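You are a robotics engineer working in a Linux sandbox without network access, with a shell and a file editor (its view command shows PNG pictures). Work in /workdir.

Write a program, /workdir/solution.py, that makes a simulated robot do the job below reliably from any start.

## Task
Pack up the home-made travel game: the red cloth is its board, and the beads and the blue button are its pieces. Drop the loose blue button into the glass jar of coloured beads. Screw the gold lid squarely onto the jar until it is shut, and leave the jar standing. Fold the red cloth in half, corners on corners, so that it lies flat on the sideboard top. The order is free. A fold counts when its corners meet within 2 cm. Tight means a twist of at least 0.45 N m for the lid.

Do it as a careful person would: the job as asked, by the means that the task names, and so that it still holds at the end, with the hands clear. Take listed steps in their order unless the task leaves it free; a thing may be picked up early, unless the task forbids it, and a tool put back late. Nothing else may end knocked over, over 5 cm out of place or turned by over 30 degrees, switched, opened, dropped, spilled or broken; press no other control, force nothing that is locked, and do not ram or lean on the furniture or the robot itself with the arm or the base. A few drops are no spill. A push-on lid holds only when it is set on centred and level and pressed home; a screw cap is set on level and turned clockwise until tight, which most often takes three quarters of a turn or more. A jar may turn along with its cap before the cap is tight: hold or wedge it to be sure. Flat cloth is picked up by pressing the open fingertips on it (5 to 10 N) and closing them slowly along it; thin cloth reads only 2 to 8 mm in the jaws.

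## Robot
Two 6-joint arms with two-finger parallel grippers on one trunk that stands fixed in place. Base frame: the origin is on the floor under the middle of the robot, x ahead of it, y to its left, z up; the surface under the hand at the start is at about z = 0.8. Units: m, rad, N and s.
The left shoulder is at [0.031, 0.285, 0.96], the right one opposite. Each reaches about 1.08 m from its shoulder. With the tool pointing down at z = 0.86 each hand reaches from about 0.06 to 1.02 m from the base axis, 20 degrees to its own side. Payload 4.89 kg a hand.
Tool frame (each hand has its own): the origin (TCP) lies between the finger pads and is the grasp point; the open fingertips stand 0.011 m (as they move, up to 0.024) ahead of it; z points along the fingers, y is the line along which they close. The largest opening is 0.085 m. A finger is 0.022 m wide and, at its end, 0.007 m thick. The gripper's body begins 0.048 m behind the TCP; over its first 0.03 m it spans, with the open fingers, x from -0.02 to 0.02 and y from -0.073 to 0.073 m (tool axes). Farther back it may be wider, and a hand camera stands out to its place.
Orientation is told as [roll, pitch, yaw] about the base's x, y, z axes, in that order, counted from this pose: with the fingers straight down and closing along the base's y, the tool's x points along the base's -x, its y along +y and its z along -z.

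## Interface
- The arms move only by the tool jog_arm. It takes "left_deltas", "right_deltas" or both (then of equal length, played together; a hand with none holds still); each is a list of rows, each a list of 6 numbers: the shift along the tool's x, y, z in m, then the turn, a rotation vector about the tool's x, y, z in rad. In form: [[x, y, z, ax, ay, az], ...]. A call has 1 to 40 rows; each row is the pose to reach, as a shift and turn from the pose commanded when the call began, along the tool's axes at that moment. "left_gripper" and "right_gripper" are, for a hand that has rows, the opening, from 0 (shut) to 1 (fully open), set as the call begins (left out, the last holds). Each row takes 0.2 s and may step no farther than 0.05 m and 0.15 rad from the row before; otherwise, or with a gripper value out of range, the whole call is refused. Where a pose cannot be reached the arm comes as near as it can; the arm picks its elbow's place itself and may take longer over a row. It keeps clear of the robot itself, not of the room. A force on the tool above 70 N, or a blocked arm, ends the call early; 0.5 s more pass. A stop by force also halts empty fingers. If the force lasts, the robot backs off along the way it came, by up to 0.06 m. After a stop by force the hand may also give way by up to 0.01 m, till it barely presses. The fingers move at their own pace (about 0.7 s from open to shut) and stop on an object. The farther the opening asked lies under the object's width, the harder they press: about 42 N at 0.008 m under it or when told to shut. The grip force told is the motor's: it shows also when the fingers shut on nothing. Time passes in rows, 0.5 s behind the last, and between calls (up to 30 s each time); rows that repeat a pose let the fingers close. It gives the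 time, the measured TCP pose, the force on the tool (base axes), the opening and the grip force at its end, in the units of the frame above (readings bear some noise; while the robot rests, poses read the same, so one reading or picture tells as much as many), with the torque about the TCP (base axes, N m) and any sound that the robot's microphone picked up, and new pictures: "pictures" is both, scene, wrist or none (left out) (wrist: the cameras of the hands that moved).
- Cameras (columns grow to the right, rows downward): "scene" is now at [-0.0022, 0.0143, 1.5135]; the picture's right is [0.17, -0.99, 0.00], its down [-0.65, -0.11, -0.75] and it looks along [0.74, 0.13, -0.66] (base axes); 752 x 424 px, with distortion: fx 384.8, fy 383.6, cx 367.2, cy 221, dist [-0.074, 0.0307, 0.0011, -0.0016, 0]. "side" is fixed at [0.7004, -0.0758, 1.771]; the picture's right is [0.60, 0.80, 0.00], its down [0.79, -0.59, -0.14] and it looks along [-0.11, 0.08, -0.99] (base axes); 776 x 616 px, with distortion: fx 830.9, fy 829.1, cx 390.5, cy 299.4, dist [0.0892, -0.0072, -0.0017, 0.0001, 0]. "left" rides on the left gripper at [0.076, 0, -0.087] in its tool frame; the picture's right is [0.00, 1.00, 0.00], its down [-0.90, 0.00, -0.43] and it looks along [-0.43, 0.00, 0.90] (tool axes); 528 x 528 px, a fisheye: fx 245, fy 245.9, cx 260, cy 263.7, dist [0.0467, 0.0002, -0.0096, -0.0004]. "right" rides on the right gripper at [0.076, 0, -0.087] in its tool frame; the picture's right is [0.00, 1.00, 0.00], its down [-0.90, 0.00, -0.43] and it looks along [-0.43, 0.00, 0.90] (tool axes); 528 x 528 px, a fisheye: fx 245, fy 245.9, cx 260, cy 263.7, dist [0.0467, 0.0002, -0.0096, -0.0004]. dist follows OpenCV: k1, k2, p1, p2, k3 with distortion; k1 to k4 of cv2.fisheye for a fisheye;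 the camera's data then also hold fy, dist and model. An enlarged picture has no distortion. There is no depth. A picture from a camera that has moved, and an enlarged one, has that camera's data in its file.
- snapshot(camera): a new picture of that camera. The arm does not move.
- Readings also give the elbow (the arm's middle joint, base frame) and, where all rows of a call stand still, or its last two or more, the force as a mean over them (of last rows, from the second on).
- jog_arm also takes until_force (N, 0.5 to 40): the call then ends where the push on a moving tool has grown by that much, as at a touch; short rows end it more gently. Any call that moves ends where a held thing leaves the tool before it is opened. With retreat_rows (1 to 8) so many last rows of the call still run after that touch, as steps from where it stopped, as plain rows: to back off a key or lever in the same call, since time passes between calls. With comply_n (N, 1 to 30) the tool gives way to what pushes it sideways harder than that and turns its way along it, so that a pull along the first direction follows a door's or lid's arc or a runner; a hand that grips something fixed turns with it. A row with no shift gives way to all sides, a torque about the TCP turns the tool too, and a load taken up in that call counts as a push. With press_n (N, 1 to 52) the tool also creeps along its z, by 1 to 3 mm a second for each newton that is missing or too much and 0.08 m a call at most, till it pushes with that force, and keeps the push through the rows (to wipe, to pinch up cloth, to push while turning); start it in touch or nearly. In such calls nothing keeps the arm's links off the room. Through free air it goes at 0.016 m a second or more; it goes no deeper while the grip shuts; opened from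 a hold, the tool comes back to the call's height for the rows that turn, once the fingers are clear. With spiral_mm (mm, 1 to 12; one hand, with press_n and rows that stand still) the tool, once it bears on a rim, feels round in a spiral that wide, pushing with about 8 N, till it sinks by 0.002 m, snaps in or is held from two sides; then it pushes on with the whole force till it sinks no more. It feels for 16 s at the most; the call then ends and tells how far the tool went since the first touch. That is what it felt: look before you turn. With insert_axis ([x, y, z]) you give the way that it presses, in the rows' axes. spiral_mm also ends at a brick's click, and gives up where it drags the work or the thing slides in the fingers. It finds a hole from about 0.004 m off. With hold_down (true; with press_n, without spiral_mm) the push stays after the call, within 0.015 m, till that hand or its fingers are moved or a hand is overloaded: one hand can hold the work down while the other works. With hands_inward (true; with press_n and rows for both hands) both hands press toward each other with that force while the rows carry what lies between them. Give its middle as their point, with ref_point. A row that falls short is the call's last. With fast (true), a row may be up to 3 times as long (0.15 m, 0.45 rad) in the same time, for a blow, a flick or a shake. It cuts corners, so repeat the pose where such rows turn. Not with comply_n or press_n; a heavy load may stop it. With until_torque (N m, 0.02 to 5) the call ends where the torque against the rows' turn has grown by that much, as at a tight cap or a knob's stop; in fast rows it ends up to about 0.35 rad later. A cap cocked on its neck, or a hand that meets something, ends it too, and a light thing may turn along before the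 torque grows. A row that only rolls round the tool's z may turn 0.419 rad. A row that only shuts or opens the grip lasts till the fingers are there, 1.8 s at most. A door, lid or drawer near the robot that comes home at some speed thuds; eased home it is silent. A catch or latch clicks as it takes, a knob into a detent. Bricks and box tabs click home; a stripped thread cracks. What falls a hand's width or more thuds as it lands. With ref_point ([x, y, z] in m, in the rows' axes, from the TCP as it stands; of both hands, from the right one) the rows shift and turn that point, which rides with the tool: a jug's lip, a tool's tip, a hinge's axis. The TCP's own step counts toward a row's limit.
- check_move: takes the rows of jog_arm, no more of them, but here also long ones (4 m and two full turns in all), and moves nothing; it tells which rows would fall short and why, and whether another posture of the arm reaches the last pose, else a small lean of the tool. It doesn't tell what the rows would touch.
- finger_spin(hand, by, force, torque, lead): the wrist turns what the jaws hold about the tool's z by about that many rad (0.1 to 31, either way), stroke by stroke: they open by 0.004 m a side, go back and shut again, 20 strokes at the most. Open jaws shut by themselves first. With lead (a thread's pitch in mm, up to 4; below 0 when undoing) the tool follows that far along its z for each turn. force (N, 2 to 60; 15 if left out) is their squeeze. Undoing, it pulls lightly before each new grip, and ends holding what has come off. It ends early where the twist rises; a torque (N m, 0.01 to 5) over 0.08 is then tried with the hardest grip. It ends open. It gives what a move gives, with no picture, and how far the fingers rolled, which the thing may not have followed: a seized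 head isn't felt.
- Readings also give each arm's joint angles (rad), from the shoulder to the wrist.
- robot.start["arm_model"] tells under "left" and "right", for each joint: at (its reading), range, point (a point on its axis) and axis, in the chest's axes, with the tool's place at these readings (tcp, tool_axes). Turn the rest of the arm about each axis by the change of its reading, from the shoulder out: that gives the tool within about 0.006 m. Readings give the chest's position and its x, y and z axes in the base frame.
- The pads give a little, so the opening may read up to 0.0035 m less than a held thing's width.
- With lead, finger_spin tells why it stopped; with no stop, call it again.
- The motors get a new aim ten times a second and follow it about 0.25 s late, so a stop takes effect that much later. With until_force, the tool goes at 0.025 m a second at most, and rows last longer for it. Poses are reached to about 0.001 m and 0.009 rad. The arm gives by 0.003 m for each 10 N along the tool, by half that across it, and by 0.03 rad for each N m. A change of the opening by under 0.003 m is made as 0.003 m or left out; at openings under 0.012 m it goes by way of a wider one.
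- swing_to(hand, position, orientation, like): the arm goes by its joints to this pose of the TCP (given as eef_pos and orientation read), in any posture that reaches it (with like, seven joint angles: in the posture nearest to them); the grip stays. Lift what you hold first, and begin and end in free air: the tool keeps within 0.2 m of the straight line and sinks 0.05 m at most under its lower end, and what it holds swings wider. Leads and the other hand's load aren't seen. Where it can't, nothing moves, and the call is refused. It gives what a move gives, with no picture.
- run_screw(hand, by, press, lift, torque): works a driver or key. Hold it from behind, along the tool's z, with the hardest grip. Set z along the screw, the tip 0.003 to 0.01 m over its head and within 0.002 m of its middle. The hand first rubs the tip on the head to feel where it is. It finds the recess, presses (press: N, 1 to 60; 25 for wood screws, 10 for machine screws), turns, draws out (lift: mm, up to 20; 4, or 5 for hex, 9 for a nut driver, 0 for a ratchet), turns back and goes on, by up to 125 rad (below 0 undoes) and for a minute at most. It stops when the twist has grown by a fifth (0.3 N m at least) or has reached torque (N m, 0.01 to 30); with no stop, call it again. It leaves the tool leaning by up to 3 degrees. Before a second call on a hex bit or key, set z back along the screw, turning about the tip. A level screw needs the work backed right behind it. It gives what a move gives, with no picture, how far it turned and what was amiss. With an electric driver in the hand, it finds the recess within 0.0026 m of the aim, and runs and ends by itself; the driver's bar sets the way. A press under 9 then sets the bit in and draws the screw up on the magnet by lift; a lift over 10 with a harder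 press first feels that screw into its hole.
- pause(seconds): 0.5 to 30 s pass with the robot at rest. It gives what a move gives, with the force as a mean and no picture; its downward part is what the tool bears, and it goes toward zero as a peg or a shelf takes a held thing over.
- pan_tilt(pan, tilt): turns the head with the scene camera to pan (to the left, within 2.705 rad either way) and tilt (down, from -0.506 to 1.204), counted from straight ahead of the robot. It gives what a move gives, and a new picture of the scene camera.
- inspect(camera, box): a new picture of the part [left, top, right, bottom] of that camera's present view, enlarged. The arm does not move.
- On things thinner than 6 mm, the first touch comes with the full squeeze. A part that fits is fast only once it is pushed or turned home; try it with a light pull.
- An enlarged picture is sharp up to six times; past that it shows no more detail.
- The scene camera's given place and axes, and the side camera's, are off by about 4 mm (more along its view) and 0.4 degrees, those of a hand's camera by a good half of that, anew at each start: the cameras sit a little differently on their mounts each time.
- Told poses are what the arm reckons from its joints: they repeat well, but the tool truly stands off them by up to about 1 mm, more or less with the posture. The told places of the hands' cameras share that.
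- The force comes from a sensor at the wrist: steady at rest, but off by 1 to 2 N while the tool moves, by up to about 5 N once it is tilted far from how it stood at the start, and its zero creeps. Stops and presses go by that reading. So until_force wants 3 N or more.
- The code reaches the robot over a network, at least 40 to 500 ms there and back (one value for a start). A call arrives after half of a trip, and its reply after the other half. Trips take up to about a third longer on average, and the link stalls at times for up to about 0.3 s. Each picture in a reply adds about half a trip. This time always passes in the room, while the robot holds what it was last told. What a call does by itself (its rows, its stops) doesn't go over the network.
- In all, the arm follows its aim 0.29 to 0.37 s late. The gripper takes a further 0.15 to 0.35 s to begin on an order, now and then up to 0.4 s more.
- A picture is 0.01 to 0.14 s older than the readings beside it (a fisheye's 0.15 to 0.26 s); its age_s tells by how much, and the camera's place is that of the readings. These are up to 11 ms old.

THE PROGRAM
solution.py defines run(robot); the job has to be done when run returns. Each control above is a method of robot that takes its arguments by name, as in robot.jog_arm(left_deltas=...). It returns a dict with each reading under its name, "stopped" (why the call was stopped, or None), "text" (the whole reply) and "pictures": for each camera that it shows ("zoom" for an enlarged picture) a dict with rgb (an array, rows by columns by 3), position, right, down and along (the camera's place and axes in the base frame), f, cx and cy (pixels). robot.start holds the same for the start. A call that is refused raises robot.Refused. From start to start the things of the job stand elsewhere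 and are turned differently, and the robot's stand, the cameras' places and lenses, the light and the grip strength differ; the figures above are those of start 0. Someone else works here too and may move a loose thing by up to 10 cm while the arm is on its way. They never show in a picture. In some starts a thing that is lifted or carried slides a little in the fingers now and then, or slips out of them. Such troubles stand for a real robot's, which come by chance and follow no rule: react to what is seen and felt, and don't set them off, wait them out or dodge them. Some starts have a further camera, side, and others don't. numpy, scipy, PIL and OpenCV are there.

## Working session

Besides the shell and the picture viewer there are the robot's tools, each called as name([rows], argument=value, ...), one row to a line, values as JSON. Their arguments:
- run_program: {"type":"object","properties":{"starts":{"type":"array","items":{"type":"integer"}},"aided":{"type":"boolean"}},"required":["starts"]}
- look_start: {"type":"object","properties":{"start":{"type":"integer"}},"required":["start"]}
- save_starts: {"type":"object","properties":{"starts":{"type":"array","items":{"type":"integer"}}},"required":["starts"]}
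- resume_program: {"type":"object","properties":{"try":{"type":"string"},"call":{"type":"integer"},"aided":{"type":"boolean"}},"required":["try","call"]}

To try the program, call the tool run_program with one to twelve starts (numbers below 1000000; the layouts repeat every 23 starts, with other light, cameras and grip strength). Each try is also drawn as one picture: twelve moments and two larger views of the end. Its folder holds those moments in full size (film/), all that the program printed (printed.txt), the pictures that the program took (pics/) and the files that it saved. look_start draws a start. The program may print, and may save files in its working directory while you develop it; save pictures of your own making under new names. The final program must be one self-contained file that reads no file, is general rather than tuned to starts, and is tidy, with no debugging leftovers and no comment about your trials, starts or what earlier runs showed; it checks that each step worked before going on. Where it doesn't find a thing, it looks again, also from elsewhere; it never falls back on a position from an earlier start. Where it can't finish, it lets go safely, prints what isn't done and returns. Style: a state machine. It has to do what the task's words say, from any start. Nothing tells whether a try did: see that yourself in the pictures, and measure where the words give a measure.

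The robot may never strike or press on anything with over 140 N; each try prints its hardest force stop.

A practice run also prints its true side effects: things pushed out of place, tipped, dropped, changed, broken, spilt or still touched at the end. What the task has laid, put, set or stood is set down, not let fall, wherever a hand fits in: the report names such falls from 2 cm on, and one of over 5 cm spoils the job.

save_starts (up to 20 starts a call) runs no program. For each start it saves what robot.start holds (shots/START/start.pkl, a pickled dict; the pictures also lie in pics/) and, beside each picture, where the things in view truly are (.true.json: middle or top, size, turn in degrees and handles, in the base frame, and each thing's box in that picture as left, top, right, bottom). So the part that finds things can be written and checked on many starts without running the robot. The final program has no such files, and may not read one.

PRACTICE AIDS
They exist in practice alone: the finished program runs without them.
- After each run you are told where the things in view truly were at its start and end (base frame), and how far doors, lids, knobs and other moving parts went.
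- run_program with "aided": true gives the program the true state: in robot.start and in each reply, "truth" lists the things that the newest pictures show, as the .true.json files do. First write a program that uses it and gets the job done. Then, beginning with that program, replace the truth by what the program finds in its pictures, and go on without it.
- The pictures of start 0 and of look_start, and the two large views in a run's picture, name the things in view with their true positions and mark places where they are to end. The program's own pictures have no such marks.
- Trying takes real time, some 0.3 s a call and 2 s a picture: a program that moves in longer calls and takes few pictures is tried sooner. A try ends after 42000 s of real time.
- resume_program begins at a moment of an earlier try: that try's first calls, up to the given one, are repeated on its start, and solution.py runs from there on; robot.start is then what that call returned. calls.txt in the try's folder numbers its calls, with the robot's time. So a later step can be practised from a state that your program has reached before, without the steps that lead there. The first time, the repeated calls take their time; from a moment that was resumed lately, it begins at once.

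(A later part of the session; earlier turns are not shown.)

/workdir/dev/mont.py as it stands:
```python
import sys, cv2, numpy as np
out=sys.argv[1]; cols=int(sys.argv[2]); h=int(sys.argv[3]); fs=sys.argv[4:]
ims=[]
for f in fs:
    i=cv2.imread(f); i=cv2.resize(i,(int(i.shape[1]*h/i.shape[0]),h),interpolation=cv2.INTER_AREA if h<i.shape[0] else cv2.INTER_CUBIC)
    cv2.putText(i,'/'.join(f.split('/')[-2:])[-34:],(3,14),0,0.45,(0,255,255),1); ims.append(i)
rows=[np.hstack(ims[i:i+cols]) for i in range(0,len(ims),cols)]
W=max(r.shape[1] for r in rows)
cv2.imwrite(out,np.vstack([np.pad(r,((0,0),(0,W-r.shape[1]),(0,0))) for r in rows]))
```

run_program(starts=[1,24,13,21,5], aided=true)

```text
start 1: the program ran to its end; ended at 20 s after 14 calls; force stops 0; side effects: none; picture: runs/011_start1/film.png
truly, at the start (base frame, m): button middle [0.847, -0.107, 0.802], turned -113.0 degrees; bead jar middle [0.914, -0.029, 0.854], turned -109.0 degrees; red patch middle [0.67, -0.02, 0.8], its own corners [[0.539, -0.096, 0.8], [0.789, -0.114, 0.8], [0.801, 0.056, 0.8], [0.551, 0.073, 0.8]], 100% lying open; sideboard top top [0.72, 0.15, 0.8], turned -90.0 degrees; press dial middle [0.511, 0.29, 0.85], turned to 0.0 degrees (shut 0.0, open 270.0); heart pattern middle [0.585, -0.38, 0.8], its own corners [[0.475, -0.235, 0.8], [0.485, -0.532, 0.8], [0.695, -0.525, 0.8], [0.685, -0.228, 0.8]], 100% lying open; press power key middle [0.518, 0.355, 0.832], slid to -0.0 (shut 0.0, open 0.002); press platen middle [0.687, 0.57, 1.048], turned to 55.0 degrees (shut 0.0, open 55.0)
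truly, at the end (base frame, m): button middle [0.847, -0.107, 0.802], turned -113.0 degrees; bead jar middle [0.914, -0.029, 0.854], turned -109.0 degrees; red patch middle [0.615, -0.018, 0.802], its own corners [[0.559, -0.1, 0.8], [0.565, -0.098, 0.805], [0.576, 0.071, 0.807], [0.571, 0.07, 0.8]], 46% lying open; sideboard top top [0.72, 0.15, 0.8], turned -90.0 degrees; press dial middle [0.511, 0.29, 0.85], turned to 0.0 degrees (shut 0.0, open 270.0); top sideboard drawer middle [0.646, 0.15, 0.627], slid to 0.0 (shut 0.0, open 0.408); press power key middle [0.518, 0.355, 0.832], slid to -0.0 (shut 0.0, open 0.002); heart pattern middle [0.585, -0.38, 0.8], its own corners [[0.475, -0.235, 0.8], [0.485, -0.532, 0.8], [0.695, -0.525, 0.8], [0.685, -0.228, 0.8]], 100% lying open; lid middle [0.87, 0.13, 0.807], turned -90.0 degrees; pen pot middle [0.91, -0.18, 0.849], turned -90.0 degrees; heat press cord middle [0.858, 0.303, 0.813]; heat press middle [0.673, 0.485, 0.867], turned -90.0 degrees; small buttons drawer middle [0.901, -0.359, 0.885], slid to 0.0 (shut 0.0, open 0.09); small stones drawer middle [0.901, -0.359, 0.822], slid to 0.0 (shut 0.0, open 0.09)
truly, parts that move: press dial turns from 0 (shut) to 270 (open) degrees: 0 at the start, 0 to 0 on the way, 0 at the end; press power key slides from 0 (shut) to 2 (open) mm: -0 at the start, -0 to -0 on the way, -0 at the end; press platen turns from 0 (shut) to 55 (open) degrees: 55 at the start, 55 to 55 on the way, 55 at the end; small buttons drawer slides from 0 (shut) to 90 (open) mm: 0 at the start, 0 to 0 on the way, 0 at the end; small stones drawer slides from 0 (shut) to 90 (open) mm: 0 at the start, 0 to 0 on the way, 0 at the end; small thread drawer slides from 0 (shut) to 90 (open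) mm: 0 at the start, 0 to 0 on the way, 0 at the end; top sideboard drawer slides from 0 (shut) to 408 (open) mm: 0 at the start, 0 to 0 on the way, 0 at the end

start 24: the program ran to its end; ended at 18 s after 14 calls; force stops 0; side effects: none; picture: runs/011_start24/film.png
truly, at the start (base frame, m): button middle [0.847, -0.107, 0.802], turned -113.0 degrees; bead jar middle [0.914, -0.029, 0.854], turned -109.0 degrees; red patch middle [0.67, -0.02, 0.8], its own corners [[0.539, -0.096, 0.8], [0.789, -0.114, 0.8], [0.801, 0.056, 0.8], [0.551, 0.073, 0.8]], 100% lying open; sideboard top top [0.72, 0.15, 0.8], turned -90.0 degrees; press platen middle [0.687, 0.57, 1.048], turned to 55.0 degrees (shut 0.0, open 55.0); press dial middle [0.511, 0.29, 0.85], turned to 0.0 degrees (shut 0.0, open 270.0); press power key middle [0.518, 0.355, 0.832], slid to -0.0 (shut 0.0, open 0.002); heart pattern middle [0.585, -0.38, 0.8], its own corners [[0.475, -0.235, 0.8], [0.485, -0.532, 0.8], [0.695, -0.525, 0.8], [0.685, -0.228, 0.8]], 100% lying open; heat press middle [0.673, 0.485, 0.867], turned -90.0 degrees; pen pot middle [0.91, -0.18, 0.849], turned -90.0 degrees; small buttons drawer middle [0.901, -0.359, 0.885], slid to 0.0 (shut 0.0, open 0.09); pot lid middle [0.874, -0.347, 0.83], turned -90.0 degrees; thread spool middle [0.87, -0.441, 0.892], turned -90.0 degrees
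truly, at the end (base frame, m): button middle [0.847, -0.107, 0.802], turned -113.0 degrees; bead jar middle [0.914, -0.029, 0.854], turned -109.0 degrees; red patch middle [0.628, 0.0, 0.803], its own corners [[0.627, -0.122, 0.8], [0.651, -0.062, 0.802], [0.564, 0.07, 0.81], [0.513, 0.004, 0.8]], 62% lying open; sideboard top top [0.72, 0.15, 0.8], turned -90.0 degrees; press dial middle [0.511, 0.29, 0.85], turned to 0.0 degrees (shut 0.0, open 270.0); top sideboard drawer middle [0.646, 0.15, 0.627], slid to 0.0 (shut 0.0, open 0.408); heart pattern middle [0.585, -0.38, 0.8], its own corners [[0.475, -0.235, 0.8], [0.485, -0.532, 0.8], [0.695, -0.525, 0.8], [0.685, -0.228, 0.8]], 100% lying open; lid middle [0.87, 0.13, 0.807], turned -90.0 degrees; pen pot middle [0.91, -0.18, 0.849], turned -90.0 degrees; heat press cord middle [0.858, 0.303, 0.813]; heat press middle [0.673, 0.485, 0.867], turned -90.0 degrees; pot lid middle [0.874, -0.347, 0.83], turned -90.0 degrees; topaz stone pot middle [0.874, -0.347, 0.819], turned -90.0 degrees
truly, parts that move: press platen turns from 0 (shut) to 55 (open) degrees: 55 at the start, 55 to 55 on the way, 55 at the end; press dial turns from 0 (shut) to 270 (open) degrees: 0 at the start, 0 to 0 on the way, 0 at the end; press power key slides from 0 (shut) to 2 (open) mm: -0 at the start, -0 to -0 on the way, -0 at the end; small buttons drawer slides from 0 (shut) to 90 (open) mm: 0 at the start, 0 to 0 on the way, 0 at the end; small stones drawer slides from 0 (shut) to 90 (open) mm: 0 at the start, 0 to 0 on the way, 0 at the end; small thread drawer slides from 0 (shut) to 90 (open) mm: 0 at the start, 0 to 0 on the way, 0 at the end; top sideboard drawer slides from 0 (shut) to 408 (open) mm: 0 at the start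, 0 to 0 on the way, 0 at the end; small spares drawer slides from 0 (shut) to 90 (open) mm: 0 at the start, 0 to 0 on the way, 0 at the end

start 13: the program ran to its end; ended at 18 s after 14 calls; force stops 0; side effects: none; picture: runs/011_start13/film.png
truly, at the start (base frame, m): button middle [0.747, -0.391, 0.802], turned -134.0 degrees; bead jar middle [0.893, -0.081, 0.854], turned 81.0 degrees; red patch middle [0.67, -0.02, 0.8], its own corners [[0.539, -0.096, 0.8], [0.789, -0.114, 0.8], [0.801, 0.056, 0.8], [0.551, 0.073, 0.8]], 100% lying open; sideboard top top [0.72, 0.15, 0.8], turned -90.0 degrees; heart pattern middle [0.585, -0.38, 0.8], its own corners [[0.475, -0.235, 0.8], [0.485, -0.532, 0.8], [0.695, -0.525, 0.8], [0.685, -0.228, 0.8]], 100% lying open; press dial middle [0.511, 0.29, 0.85], turned to 0.0 degrees (shut 0.0, open 270.0); press power key middle [0.518, 0.355, 0.832], slid to -0.0 (shut 0.0, open 0.002); thread spool middle [0.87, -0.441, 0.892], turned -90.0 degrees; small buttons drawer middle [0.901, -0.359, 0.885], slid to 0.0 (shut 0.0, open 0.09); press platen middle [0.687, 0.57, 1.048], turned to 55.0 degrees (shut 0.0, open 55.0)
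truly, at the end (base frame, m): button middle [0.747, -0.391, 0.802], turned -134.0 degrees; bead jar middle [0.893, -0.081, 0.854], turned 81.0 degrees; red patch middle [0.676, -0.024, 0.801], its own corners [[0.543, -0.096, 0.8], [0.784, -0.119, 0.801], [0.801, 0.048, 0.8], [0.561, 0.073, 0.8]], 100% lying open; sideboard top top [0.72, 0.15, 0.8], turned -90.0 degrees; press dial middle [0.511, 0.29, 0.85], turned to 0.0 degrees (shut 0.0, open 270.0); top sideboard drawer middle [0.646, 0.15, 0.627], slid to 0.0 (shut 0.0, open 0.408); press power key middle [0.518, 0.355, 0.832], slid to -0.0 (shut 0.0, open 0.002); heart pattern middle [0.585, -0.38, 0.8], its own corners [[0.475, -0.235, 0.8], [0.485, -0.532, 0.8], [0.695, -0.525, 0.8], [0.685, -0.228, 0.8]], 100% lying open; lid middle [0.87, 0.13, 0.807], turned -90.0 degrees; pen pot middle [0.91, -0.18, 0.849], turned -90.0 degrees; heat press cord middle [0.858, 0.303, 0.813]; heat press middle [0.673, 0.485, 0.867], turned -90.0 degrees; button middle [0.872, -0.339, 0.872], turned -90.0 degrees
truly, parts that move: press dial turns from 0 (shut) to 270 (open) degrees: 0 at the start, 0 to 0 on the way, 0 at the end; press power key slides from 0 (shut) to 2 (open) mm: -0 at the start, -0 to -0 on the way, -0 at the end; small buttons drawer slides from 0 (shut) to 90 (open) mm: 0 at the start, 0 to 0 on the way, 0 at the end; press platen turns from 0 (shut) to 55 (open) degrees: 55 at the start, 55 to 55 on the way, 55 at the end; small stones drawer slides from 0 (shut) to 90 (open) mm: 0 at the start, 0 to 0 on the way, 0 at the end; small thread drawer slides from 0 (shut) to 90 (open) mm: 0 at the start, 0 to 0 on the way, 0 at the end; top sideboard drawer slides from 0 (shut) to 408 (open) mm: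 0 at the start, 0 to 0 on the way, 0 at the end; small spares drawer slides from 0 (shut) to 90 (open) mm: 0 at the start, 0 to 0 on the way, 0 at the end

start 21: the program ran to its end; ended at 19 s after 14 calls; force stops 0; side effects: none; picture: runs/011_start21/film.png
truly, at the start (base frame, m): button middle [0.734, -0.246, 0.802], turned 80.0 degrees; bead jar middle [0.912, 0.01, 0.854], turned -132.0 degrees; red patch middle [0.67, 0.03, 0.8], its own corners [[0.539, -0.046, 0.8], [0.789, -0.064, 0.8], [0.801, 0.106, 0.8], [0.551, 0.123, 0.8]], 100% lying open; sideboard top top [0.72, 0.2, 0.8], turned -90.0 degrees; press dial middle [0.511, 0.34, 0.85], turned to 0.0 degrees (shut 0.0, open 270.0); press power key middle [0.518, 0.405, 0.832], slid to -0.0 (shut 0.0, open 0.002); heart pattern middle [0.585, -0.33, 0.8], its own corners [[0.475, -0.185, 0.8], [0.485, -0.482, 0.8], [0.695, -0.475, 0.8], [0.685, -0.178, 0.8]], 100% lying open
truly, at the end (base frame, m): button middle [0.734, -0.246, 0.802], turned 80.0 degrees; bead jar middle [0.912, 0.01, 0.854], turned -132.0 degrees; red patch middle [0.621, 0.034, 0.802], its own corners [[0.568, -0.049, 0.8], [0.57, -0.047, 0.805], [0.582, 0.121, 0.809], [0.575, 0.12, 0.8]], 47% lying open; sideboard top top [0.72, 0.2, 0.8], turned -90.0 degrees; press dial middle [0.511, 0.34, 0.85], turned to 0.0 degrees (shut 0.0, open 270.0); top sideboard drawer middle [0.646, 0.2, 0.627], slid to 0.0 (shut 0.0, open 0.408); press power key middle [0.518, 0.405, 0.832], slid to -0.0 (shut 0.0, open 0.002); heart pattern middle [0.585, -0.33, 0.8], its own corners [[0.475, -0.185, 0.8], [0.485, -0.482, 0.8], [0.695, -0.475, 0.8], [0.685, -0.178, 0.8]], 100% lying open; lid middle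 [0.87, 0.18, 0.807], turned -90.0 degrees; pen pot middle [0.91, -0.13, 0.849], turned -90.0 degrees; heat press cord middle [0.858, 0.353, 0.813]; heat press middle [0.673, 0.535, 0.867], turned -90.0 degrees; small buttons drawer middle [0.901, -0.309, 0.885], slid to 0.0 (shut 0.0, open 0.09); small stones drawer middle [0.901, -0.309, 0.822], slid to 0.0 (shut 0.0, open 0.09)
truly, parts that move: press dial turns from 0 (shut) to 270 (open) degrees: 0 at the start, 0 to 0 on the way, 0 at the end; press power key slides from 0 (shut) to 2 (open) mm: -0 at the start, -0 to -0 on the way, -0 at the end; small buttons drawer slides from 0 (shut) to 90 (open) mm: 0 at the start, 0 to 0 on the way, 0 at the end; small stones drawer slides from 0 (shut) to 90 (open) mm: 0 at the start, 0 to 0 on the way, 0 at the end; small thread drawer slides from 0 (shut) to 90 (open) mm: 0 at the start, 0 to 0 on the way, 0 at the end; top sideboard drawer slides from 0 (shut) to 408 (open) mm: 0 at the start, 0 to 0 on the way, 0 at the end; small spares drawer slides from 0 (shut) to 90 (open) mm: 0 at the start, 0 to 0 on the way, 0 at the end

start 5: the program ran to its end; ended at 17 s after 14 calls; force stops 0; side effects: none; picture: runs/011_start5/film.png
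truly, at the start (base frame, m): button middle [0.83, -0.186, 0.802], turned 92.0 degrees; bead jar middle [1.002, 0.183, 0.854], turned -95.0 degrees; red patch middle [0.72, -0.02, 0.8], its own corners [[0.589, -0.096, 0.8], [0.839, -0.114, 0.8], [0.851, 0.056, 0.8], [0.601, 0.074, 0.8]], 100% lying open; sideboard top top [0.77, 0.15, 0.8], turned -90.0 degrees; press dial middle [0.561, 0.29, 0.85], turned to 0.0 degrees (shut 0.0, open 270.0); press power key middle [0.568, 0.355, 0.832], slid to -0.0 (shut 0.0, open 0.002); heart pattern middle [0.635, -0.38, 0.8], its own corners [[0.525, -0.235, 0.8], [0.535, -0.532, 0.8], [0.745, -0.525, 0.8], [0.735, -0.228, 0.8]], 100% lying open; press platen middle [0.737, 0.57, 1.048], turned to 55.0 degrees (shut 0.0, open 55.0); heat press middle [0.722, 0.485, 0.867], turned -90.0 degrees
truly, at the end (base frame, m): button middle [0.83, -0.186, 0.802], turned 92.0 degrees; bead jar middle [1.002, 0.183, 0.854], turned -95.0 degrees; red patch middle [0.721, -0.02, 0.8], its own corners [[0.592, -0.098, 0.8], [0.835, -0.111, 0.8], [0.841, 0.057, 0.801], [0.601, 0.072, 0.8]], 100% lying open; sideboard top top [0.77, 0.15, 0.8], turned -90.0 degrees; press dial middle [0.561, 0.29, 0.85], turned to 0.0 degrees (shut 0.0, open 270.0); top sideboard drawer middle [0.696, 0.15, 0.627], slid to 0.0 (shut 0.0, open 0.408); press power key middle [0.568, 0.355, 0.832], slid to -0.0 (shut 0.0, open 0.002); heart pattern middle [0.635, -0.38, 0.8], its own corners [[0.525, -0.235, 0.8], [0.535, -0.532, 0.8], [0.745, -0.525, 0.8], [0.735, -0.228, 0.8]], 100% lying open; lid middle [0.92, 0.13, 0.807], turned -90.0 degrees; pen pot middle [0.96, -0.18, 0.849], turned -90.0 degrees; heat press cord middle [0.908, 0.303, 0.813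]; heat press middle [0.722, 0.485, 0.867], turned -90.0 degrees; button middle [0.922, -0.339, 0.872], turned -90.0 degrees
truly, parts that move: press dial turns from 0 (shut) to 270 (open) degrees: 0 at the start, 0 to 0 on the way, 0 at the end; press power key slides from 0 (shut) to 2 (open) mm: -0 at the start, -0 to -0 on the way, -0 at the end; press platen turns from 0 (shut) to 55 (open) degrees: 55 at the start, 55 to 55 on the way, 55 at the end; small buttons drawer slides from 0 (shut) to 90 (open) mm: 0 at the start, 0 to 0 on the way, 0 at the end; small stones drawer slides from 0 (shut) to 90 (open) mm: 0 at the start, 0 to 0 on the way, 0 at the end; small thread drawer slides from 0 (shut) to 90 (open) mm: 0 at the start, 0 to 0 on the way, 0 at the end; top sideboard drawer slides from 0 (shut) to 408 (open) mm: 0 at the start, 0 to 0 on the way, 0 at the end; small spares drawer slides from 0 (shut) to 90 (open) mm: 0 at the start, 0 to 0 on the way, 0 at the end
```

```bash
cd /workdir/runs; for s in 1 24 13 21 5; do head -1 011_start$s/log.txt; grep -E "pinch (l|r)" 011_start$s/log.txt | sed 's/.*F\[/F[/; s/T\[.*\]//'; grep -E "^CL (pinch|end)" 011_start$s/log.txt; done; python3 /workdir/dev/mont.py /workdir/dev/m.png 5 280 $(for k in 1 3; do for s in 1 24 13 21 5; do echo 011_start$s/d$k.png; done; done)
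```

```text
{'dirn': -1, 'lean': 0, 'w': 0.018, 'a': 0.002, 'z0': 0.004}
F[-2.1, 0.1, 9.1]  w0.0016 g40.7 stop=None
F[-2.0, 0.3, 8.0]  w0.0016 g41.0 stop=None
CL pinch [[0.548, -0.098, 0.8], [0.779, -0.112, 0.8], [0.79, 0.056, 0.8], [0.559, 0.071, 0.8]] 0.808 0.97
CL end [[0.559, -0.1, 0.8], [0.565, -0.098, 0.805], [0.576, 0.071, 0.807], [0.571, 0.07, 0.8]] 0.813 0.46
{'dirn': -1, 'lean': 0.5, 'w': 0.026, 'a': -0.012, 'z0': 0.005}
F[-2.1, 0.8, 9.0]  w0.0011 g43.0 stop=None
F[-0.5, -0.2, 8.8]  w0.0 g34.2 stop=None
CL pinch [[0.556, -0.105, 0.8], [0.791, -0.112, 0.8], [0.799, 0.054, 0.806], [0.563, 0.065, 0.8]] 0.808 1.0
CL end [[0.627, -0.122, 0.8], [0.651, -0.062, 0.802], [0.564, 0.07, 0.81], [0.513, 0.004, 0.8]] 0.816 0.62
{'dirn': -1, 'lean': 0.8, 'w': 0.024, 'a': -0.014, 'z0': 0.006}
F[-1.9, -0.4, 9.2]  w0.0 g22.3 stop=None
F[-1.6, 0.4, 9.4]  w0.0 g25.7 stop=None
CL pinch [[0.552, -0.096, 0.8], [0.791, -0.114, 0.8], [0.803, 0.055, 0.8], [0.565, 0.074, 0.8]] 0.804 1.0
CL end [[0.543, -0.096, 0.8], [0.784, -0.119, 0.801], [0.801, 0.048, 0.8], [0.561, 0.073, 0.8]] 0.806 1.0
{'dirn': -1, 'lean': 0.0, 'w': 0.03, 'a': -0.012, 'z0': 0.004}
F[-1.5, 0.4, 9.4]  w0.0016 g26.6 stop=None
F[-1.7, -0.1, 8.2]  w0.0016 g27.1 stop=None
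CL pinch [[0.554, -0.048, 0.8], [0.785, -0.063, 0.8], [0.799, 0.106, 0.8], [0.565, 0.122, 0.8]] 0.808 0.98
CL end [[0.568, -0.049, 0.8], [0.57, -0.047, 0.805], [0.582, 0.121, 0.809], [0.575, 0.12, 0.8]] 0.816 0.47
{'dirn': -1, 'lean': 0.8, 'w': 0.02, 'a': -0.013, 'z0': 0.006}
F[-1.6, 0.2, 8.9]  w0.0 g27.6 stop=None
F[-0.8, 0.2, 8.4]  w0.0 g27.5 stop=None
CL pinch [[0.601, -0.098, 0.8], [0.842, -0.113, 0.8], [0.853, 0.055, 0.8], [0.613, 0.071, 0.8]] 0.804 1.0
CL end [[0.592, -0.098, 0.8], [0.835, -0.111, 0.8], [0.841, 0.057, 0.801], [0.601, 0.072, 0.8]] 0.804 1.0
```

View /workdir/dev/m.png

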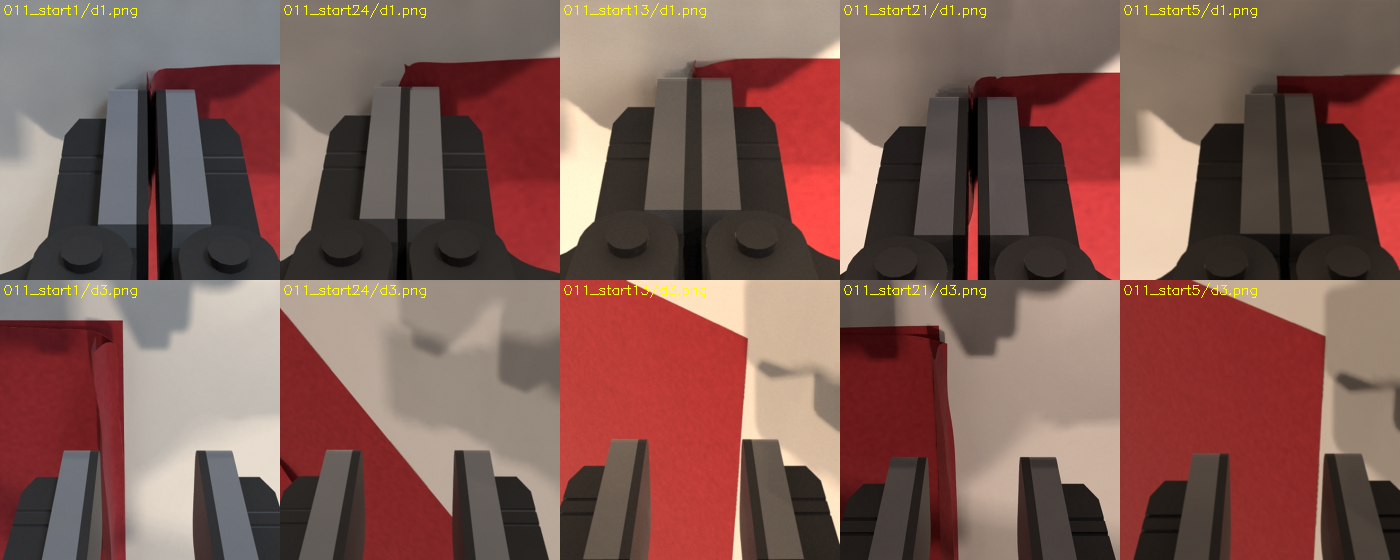

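```bash
cd /workdir; ls . dev runs shots | head -120; cat dev/lib0.py; cat dev/common.py
```

```text
.:
dev
pics
runs
shots
solution.py
start0

dev:
common.py
e1.py
e2.py
e3.py
e4.py
e5.py
e6.py
e7.py
ids.py
lg.sh
lib0.py
m.png
m0.png
m1.png
m2.png
mont.py
summ.py
summ2.py

runs:
003_start0
004_start1
005_start1
006_start1
006_start13
006_start21
006_start24
006_start28
006_start5
007_start1
008_start1
009_start1
010_start1
011_start1
011_start13
011_start21
011_start24
011_start5

shots:
0
1
10
11
12
13
14
15
16
17
18
19
2
20
21
22
23
24
25
26
27
28
29
3
30
31
4
5
6
7
8
9
import numpy as np, cv2, pickle, time
from scipy.spatial.transform import Rotation as Rot
np.set_printoptions(precision=4, suppress=True, linewidth=160)
import builtins
def print(*a): builtins.print(*a,file=open('log.txt','a'))
DOWN=np.diag([-1.,1,-1])
def rotv(v): return Rot.from_rotvec(np.asarray(v,float)).as_matrix()
def logr(R): return Rot.from_matrix(R).as_rotvec()
def att(yaw=0,pitch=0,spin=0):
    return rotv([0,0,yaw])@rotv([0,-pitch,0])@rotv([0,0,spin])@DOWN
class B:
    def __init__(s,robot):
        s.r=robot; s.last=robot.start; s.T={}; s.note(robot.start); s.n=0; s.t0=time.time()
    def note(s,o):
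        if 'left_eef_pos' in o: s.last=o
        t=o.get('truth')
        if t:
            if isinstance(t,dict): t=t.get('things',[])
            for x in t:
                if x['name']!='button' or not (x['centre'][1]<-0.25 and 0.865<x['centre'][2]<0.88): s.T[x['name']]=x
        return o
    def pose(s,h):
        return np.array(s.last[h+'_eef_pos']),Rot.from_euler('xyz',s.last[h+'_orientation']).as_matrix()@DOWN
    def show(s,tag,h):
        o=s.last
        print(f"[{o['t']:.1f}|{time.time()-s.t0:.0f}] {tag} {h} p{o[h+'_eef_pos']} o{o[h+'_orientation']} F{o[h+'_force']} T{o[h+'_ft_torque']} w{o[h+'_width']} g{o[h+'_finger_force']} stop={str(o['stopped'])[:110]}")
        ex=[l for l in o['text'].split('\n') if not l.startswith(('t:','left_','right_','chest','head')) and 'joints allow' not in l and l!=o['stopped'] and 'stops so far' not in l]
        if ex: print('      ',ex)
    def rows(s,h,way,step,astep):
        p0,R0=s.pose(h); rows=[]; pa,Ra=p0,R0
        for p,R in way:
            p=np.array(p,float); R=Ra if R is None else R
            w=logr(Ra.T@R); n=int(max(1,np.ceil(np.linalg.norm(p-pa)/step),np.ceil(np.linalg.norm(w)/astep)))
            for i in range(1,n+1):
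                rows.append((pa+(p-pa)*i/n,Ra@rotv(w*i/n)))
            pa,Ra=p,R
        return rows
    def play(s,plans,grip={},tag='',**kw):
        n=max(len(v) for v in plans.values())
        for h in plans: plans[h]=plans[h]+[plans[h][-1]]*(n-len(plans[h]))
        pics=kw.pop('pictures',None)
        for i in range(0,n,40):
            a=dict(kw)
            for h,v in plans.items():
                p0,R0=s.pose(h)
                a[h+'_deltas']=[[*map(float,R0.T@(p-p0)),*map(float,logr(R0.T@R))] for p,R in v[i:i+40]]
                if grip.get(h) is not None: a[h+'_gripper']=float(np.clip(grip[h]/0.085,0,1))
            if pics and i+40>=n: a['pictures']=pics
            o=s.note(s.r.jog_arm(**a))
            if o['stopped']: break
        for h in plans: s.show(tag,h)
        return o
    def go(s,h,p,R=None,grip=None,step=0.04,astep=0.13,hold=0,tag='go',**kw):
        rows=s.rows(h,[(p,R)],step,astep); rows+=[rows[-1]]*hold
        return s.play({h:rows},{h:grip},tag,**kw)
    def path(s,h,way,grip=None,step=0.04,astep=0.13,tag='path',**kw):
        return s.play({h:s.rows(h,way,step,astep)},{h:grip},tag,**kw)
    def jog(s,h,rows,grip=None,tag='jog',**kw):
        kw[h+'_deltas']=[list(map(float,r)) for r in rows]
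        if grip is not None: kw[h+'_gripper']=float(np.clip(grip/0.085,0,1))
        o=s.note(s.r.jog_arm(**kw)); s.show(tag,h); return o
    def grip(s,h,w,n=1,**kw): return s.jog(h,[[0]*6]*n,grip=w,tag='grip',**kw)
    def save(s,name,pic):
        pickle.dump({'pic':pic,'T':s.T,'last':{k:v for k,v in s.last.items() if k!='pictures'}},open(name+'.pkl','wb'))
        cv2.imwrite(name+'.png',pic['rgb'][...,::-1]); return pic
    def snap(s,cam,name):
        return s.save(name,s.note(s.r.snapshot(camera=cam))['pictures'][cam])
    def zoom(s,cam,pic,P,rad,name):
        uv=proj(pic,P)[0]; r=rad/np.linalg.norm(np.array(P)-pic['position'])*pic['f']
        H,W=pic['rgb'].shape[:2]
        box=[int(max(0,uv[0]-r)),int(max(0,uv[1]-r)),int(min(W,uv[0]+r)),int(min(H,uv[1]+r))]
        return s.save(name,s.note(s.r.inspect(camera=cam,box=box))['pictures']['zoom'])
def proj(c,P):
    P=np.asarray(P,float).reshape(-1,3)-c['position']
    x,y,z=P@c['right'],P@c['down'],P@c['along']
    d=c.get('dist'); d=np.zeros(5) if d is None else d
    if c.get('model')=='fisheye':
        r=np.hypot(x,y)+1e-12;th=np.arctan2(r,z);t=th*(1+d[0]*th**2+d[1]*th**4+d[2]*th**6+d[3]*th**8)
        u,v=x/r*t,y/r*t
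    else:
        a,b=x/z,y/z;r2=a*a+b*b;k=1+d[0]*r2+d[1]*r2**2+d[4]*r2**3
        u=a*k+2*d[2]*a*b+d[3]*(r2+2*a*a);v=b*k+d[2]*(r2+2*b*b)+2*d[3]*a*b
    return np.c_[u*c['f']+c['cx'],v*c.get('fy',c['f'])+c['cy']]
import pickle, json, glob, numpy as np
def load(s):
    st=pickle.load(open(f'/workdir/shots/{s}/start.pkl','rb'))
    T={}
    for f in glob.glob(f'/workdir/shots/{s}/pics/*.true.json'):
        for t in json.load(open(f))['things']: T[t['name']]=t
    return st,T
```

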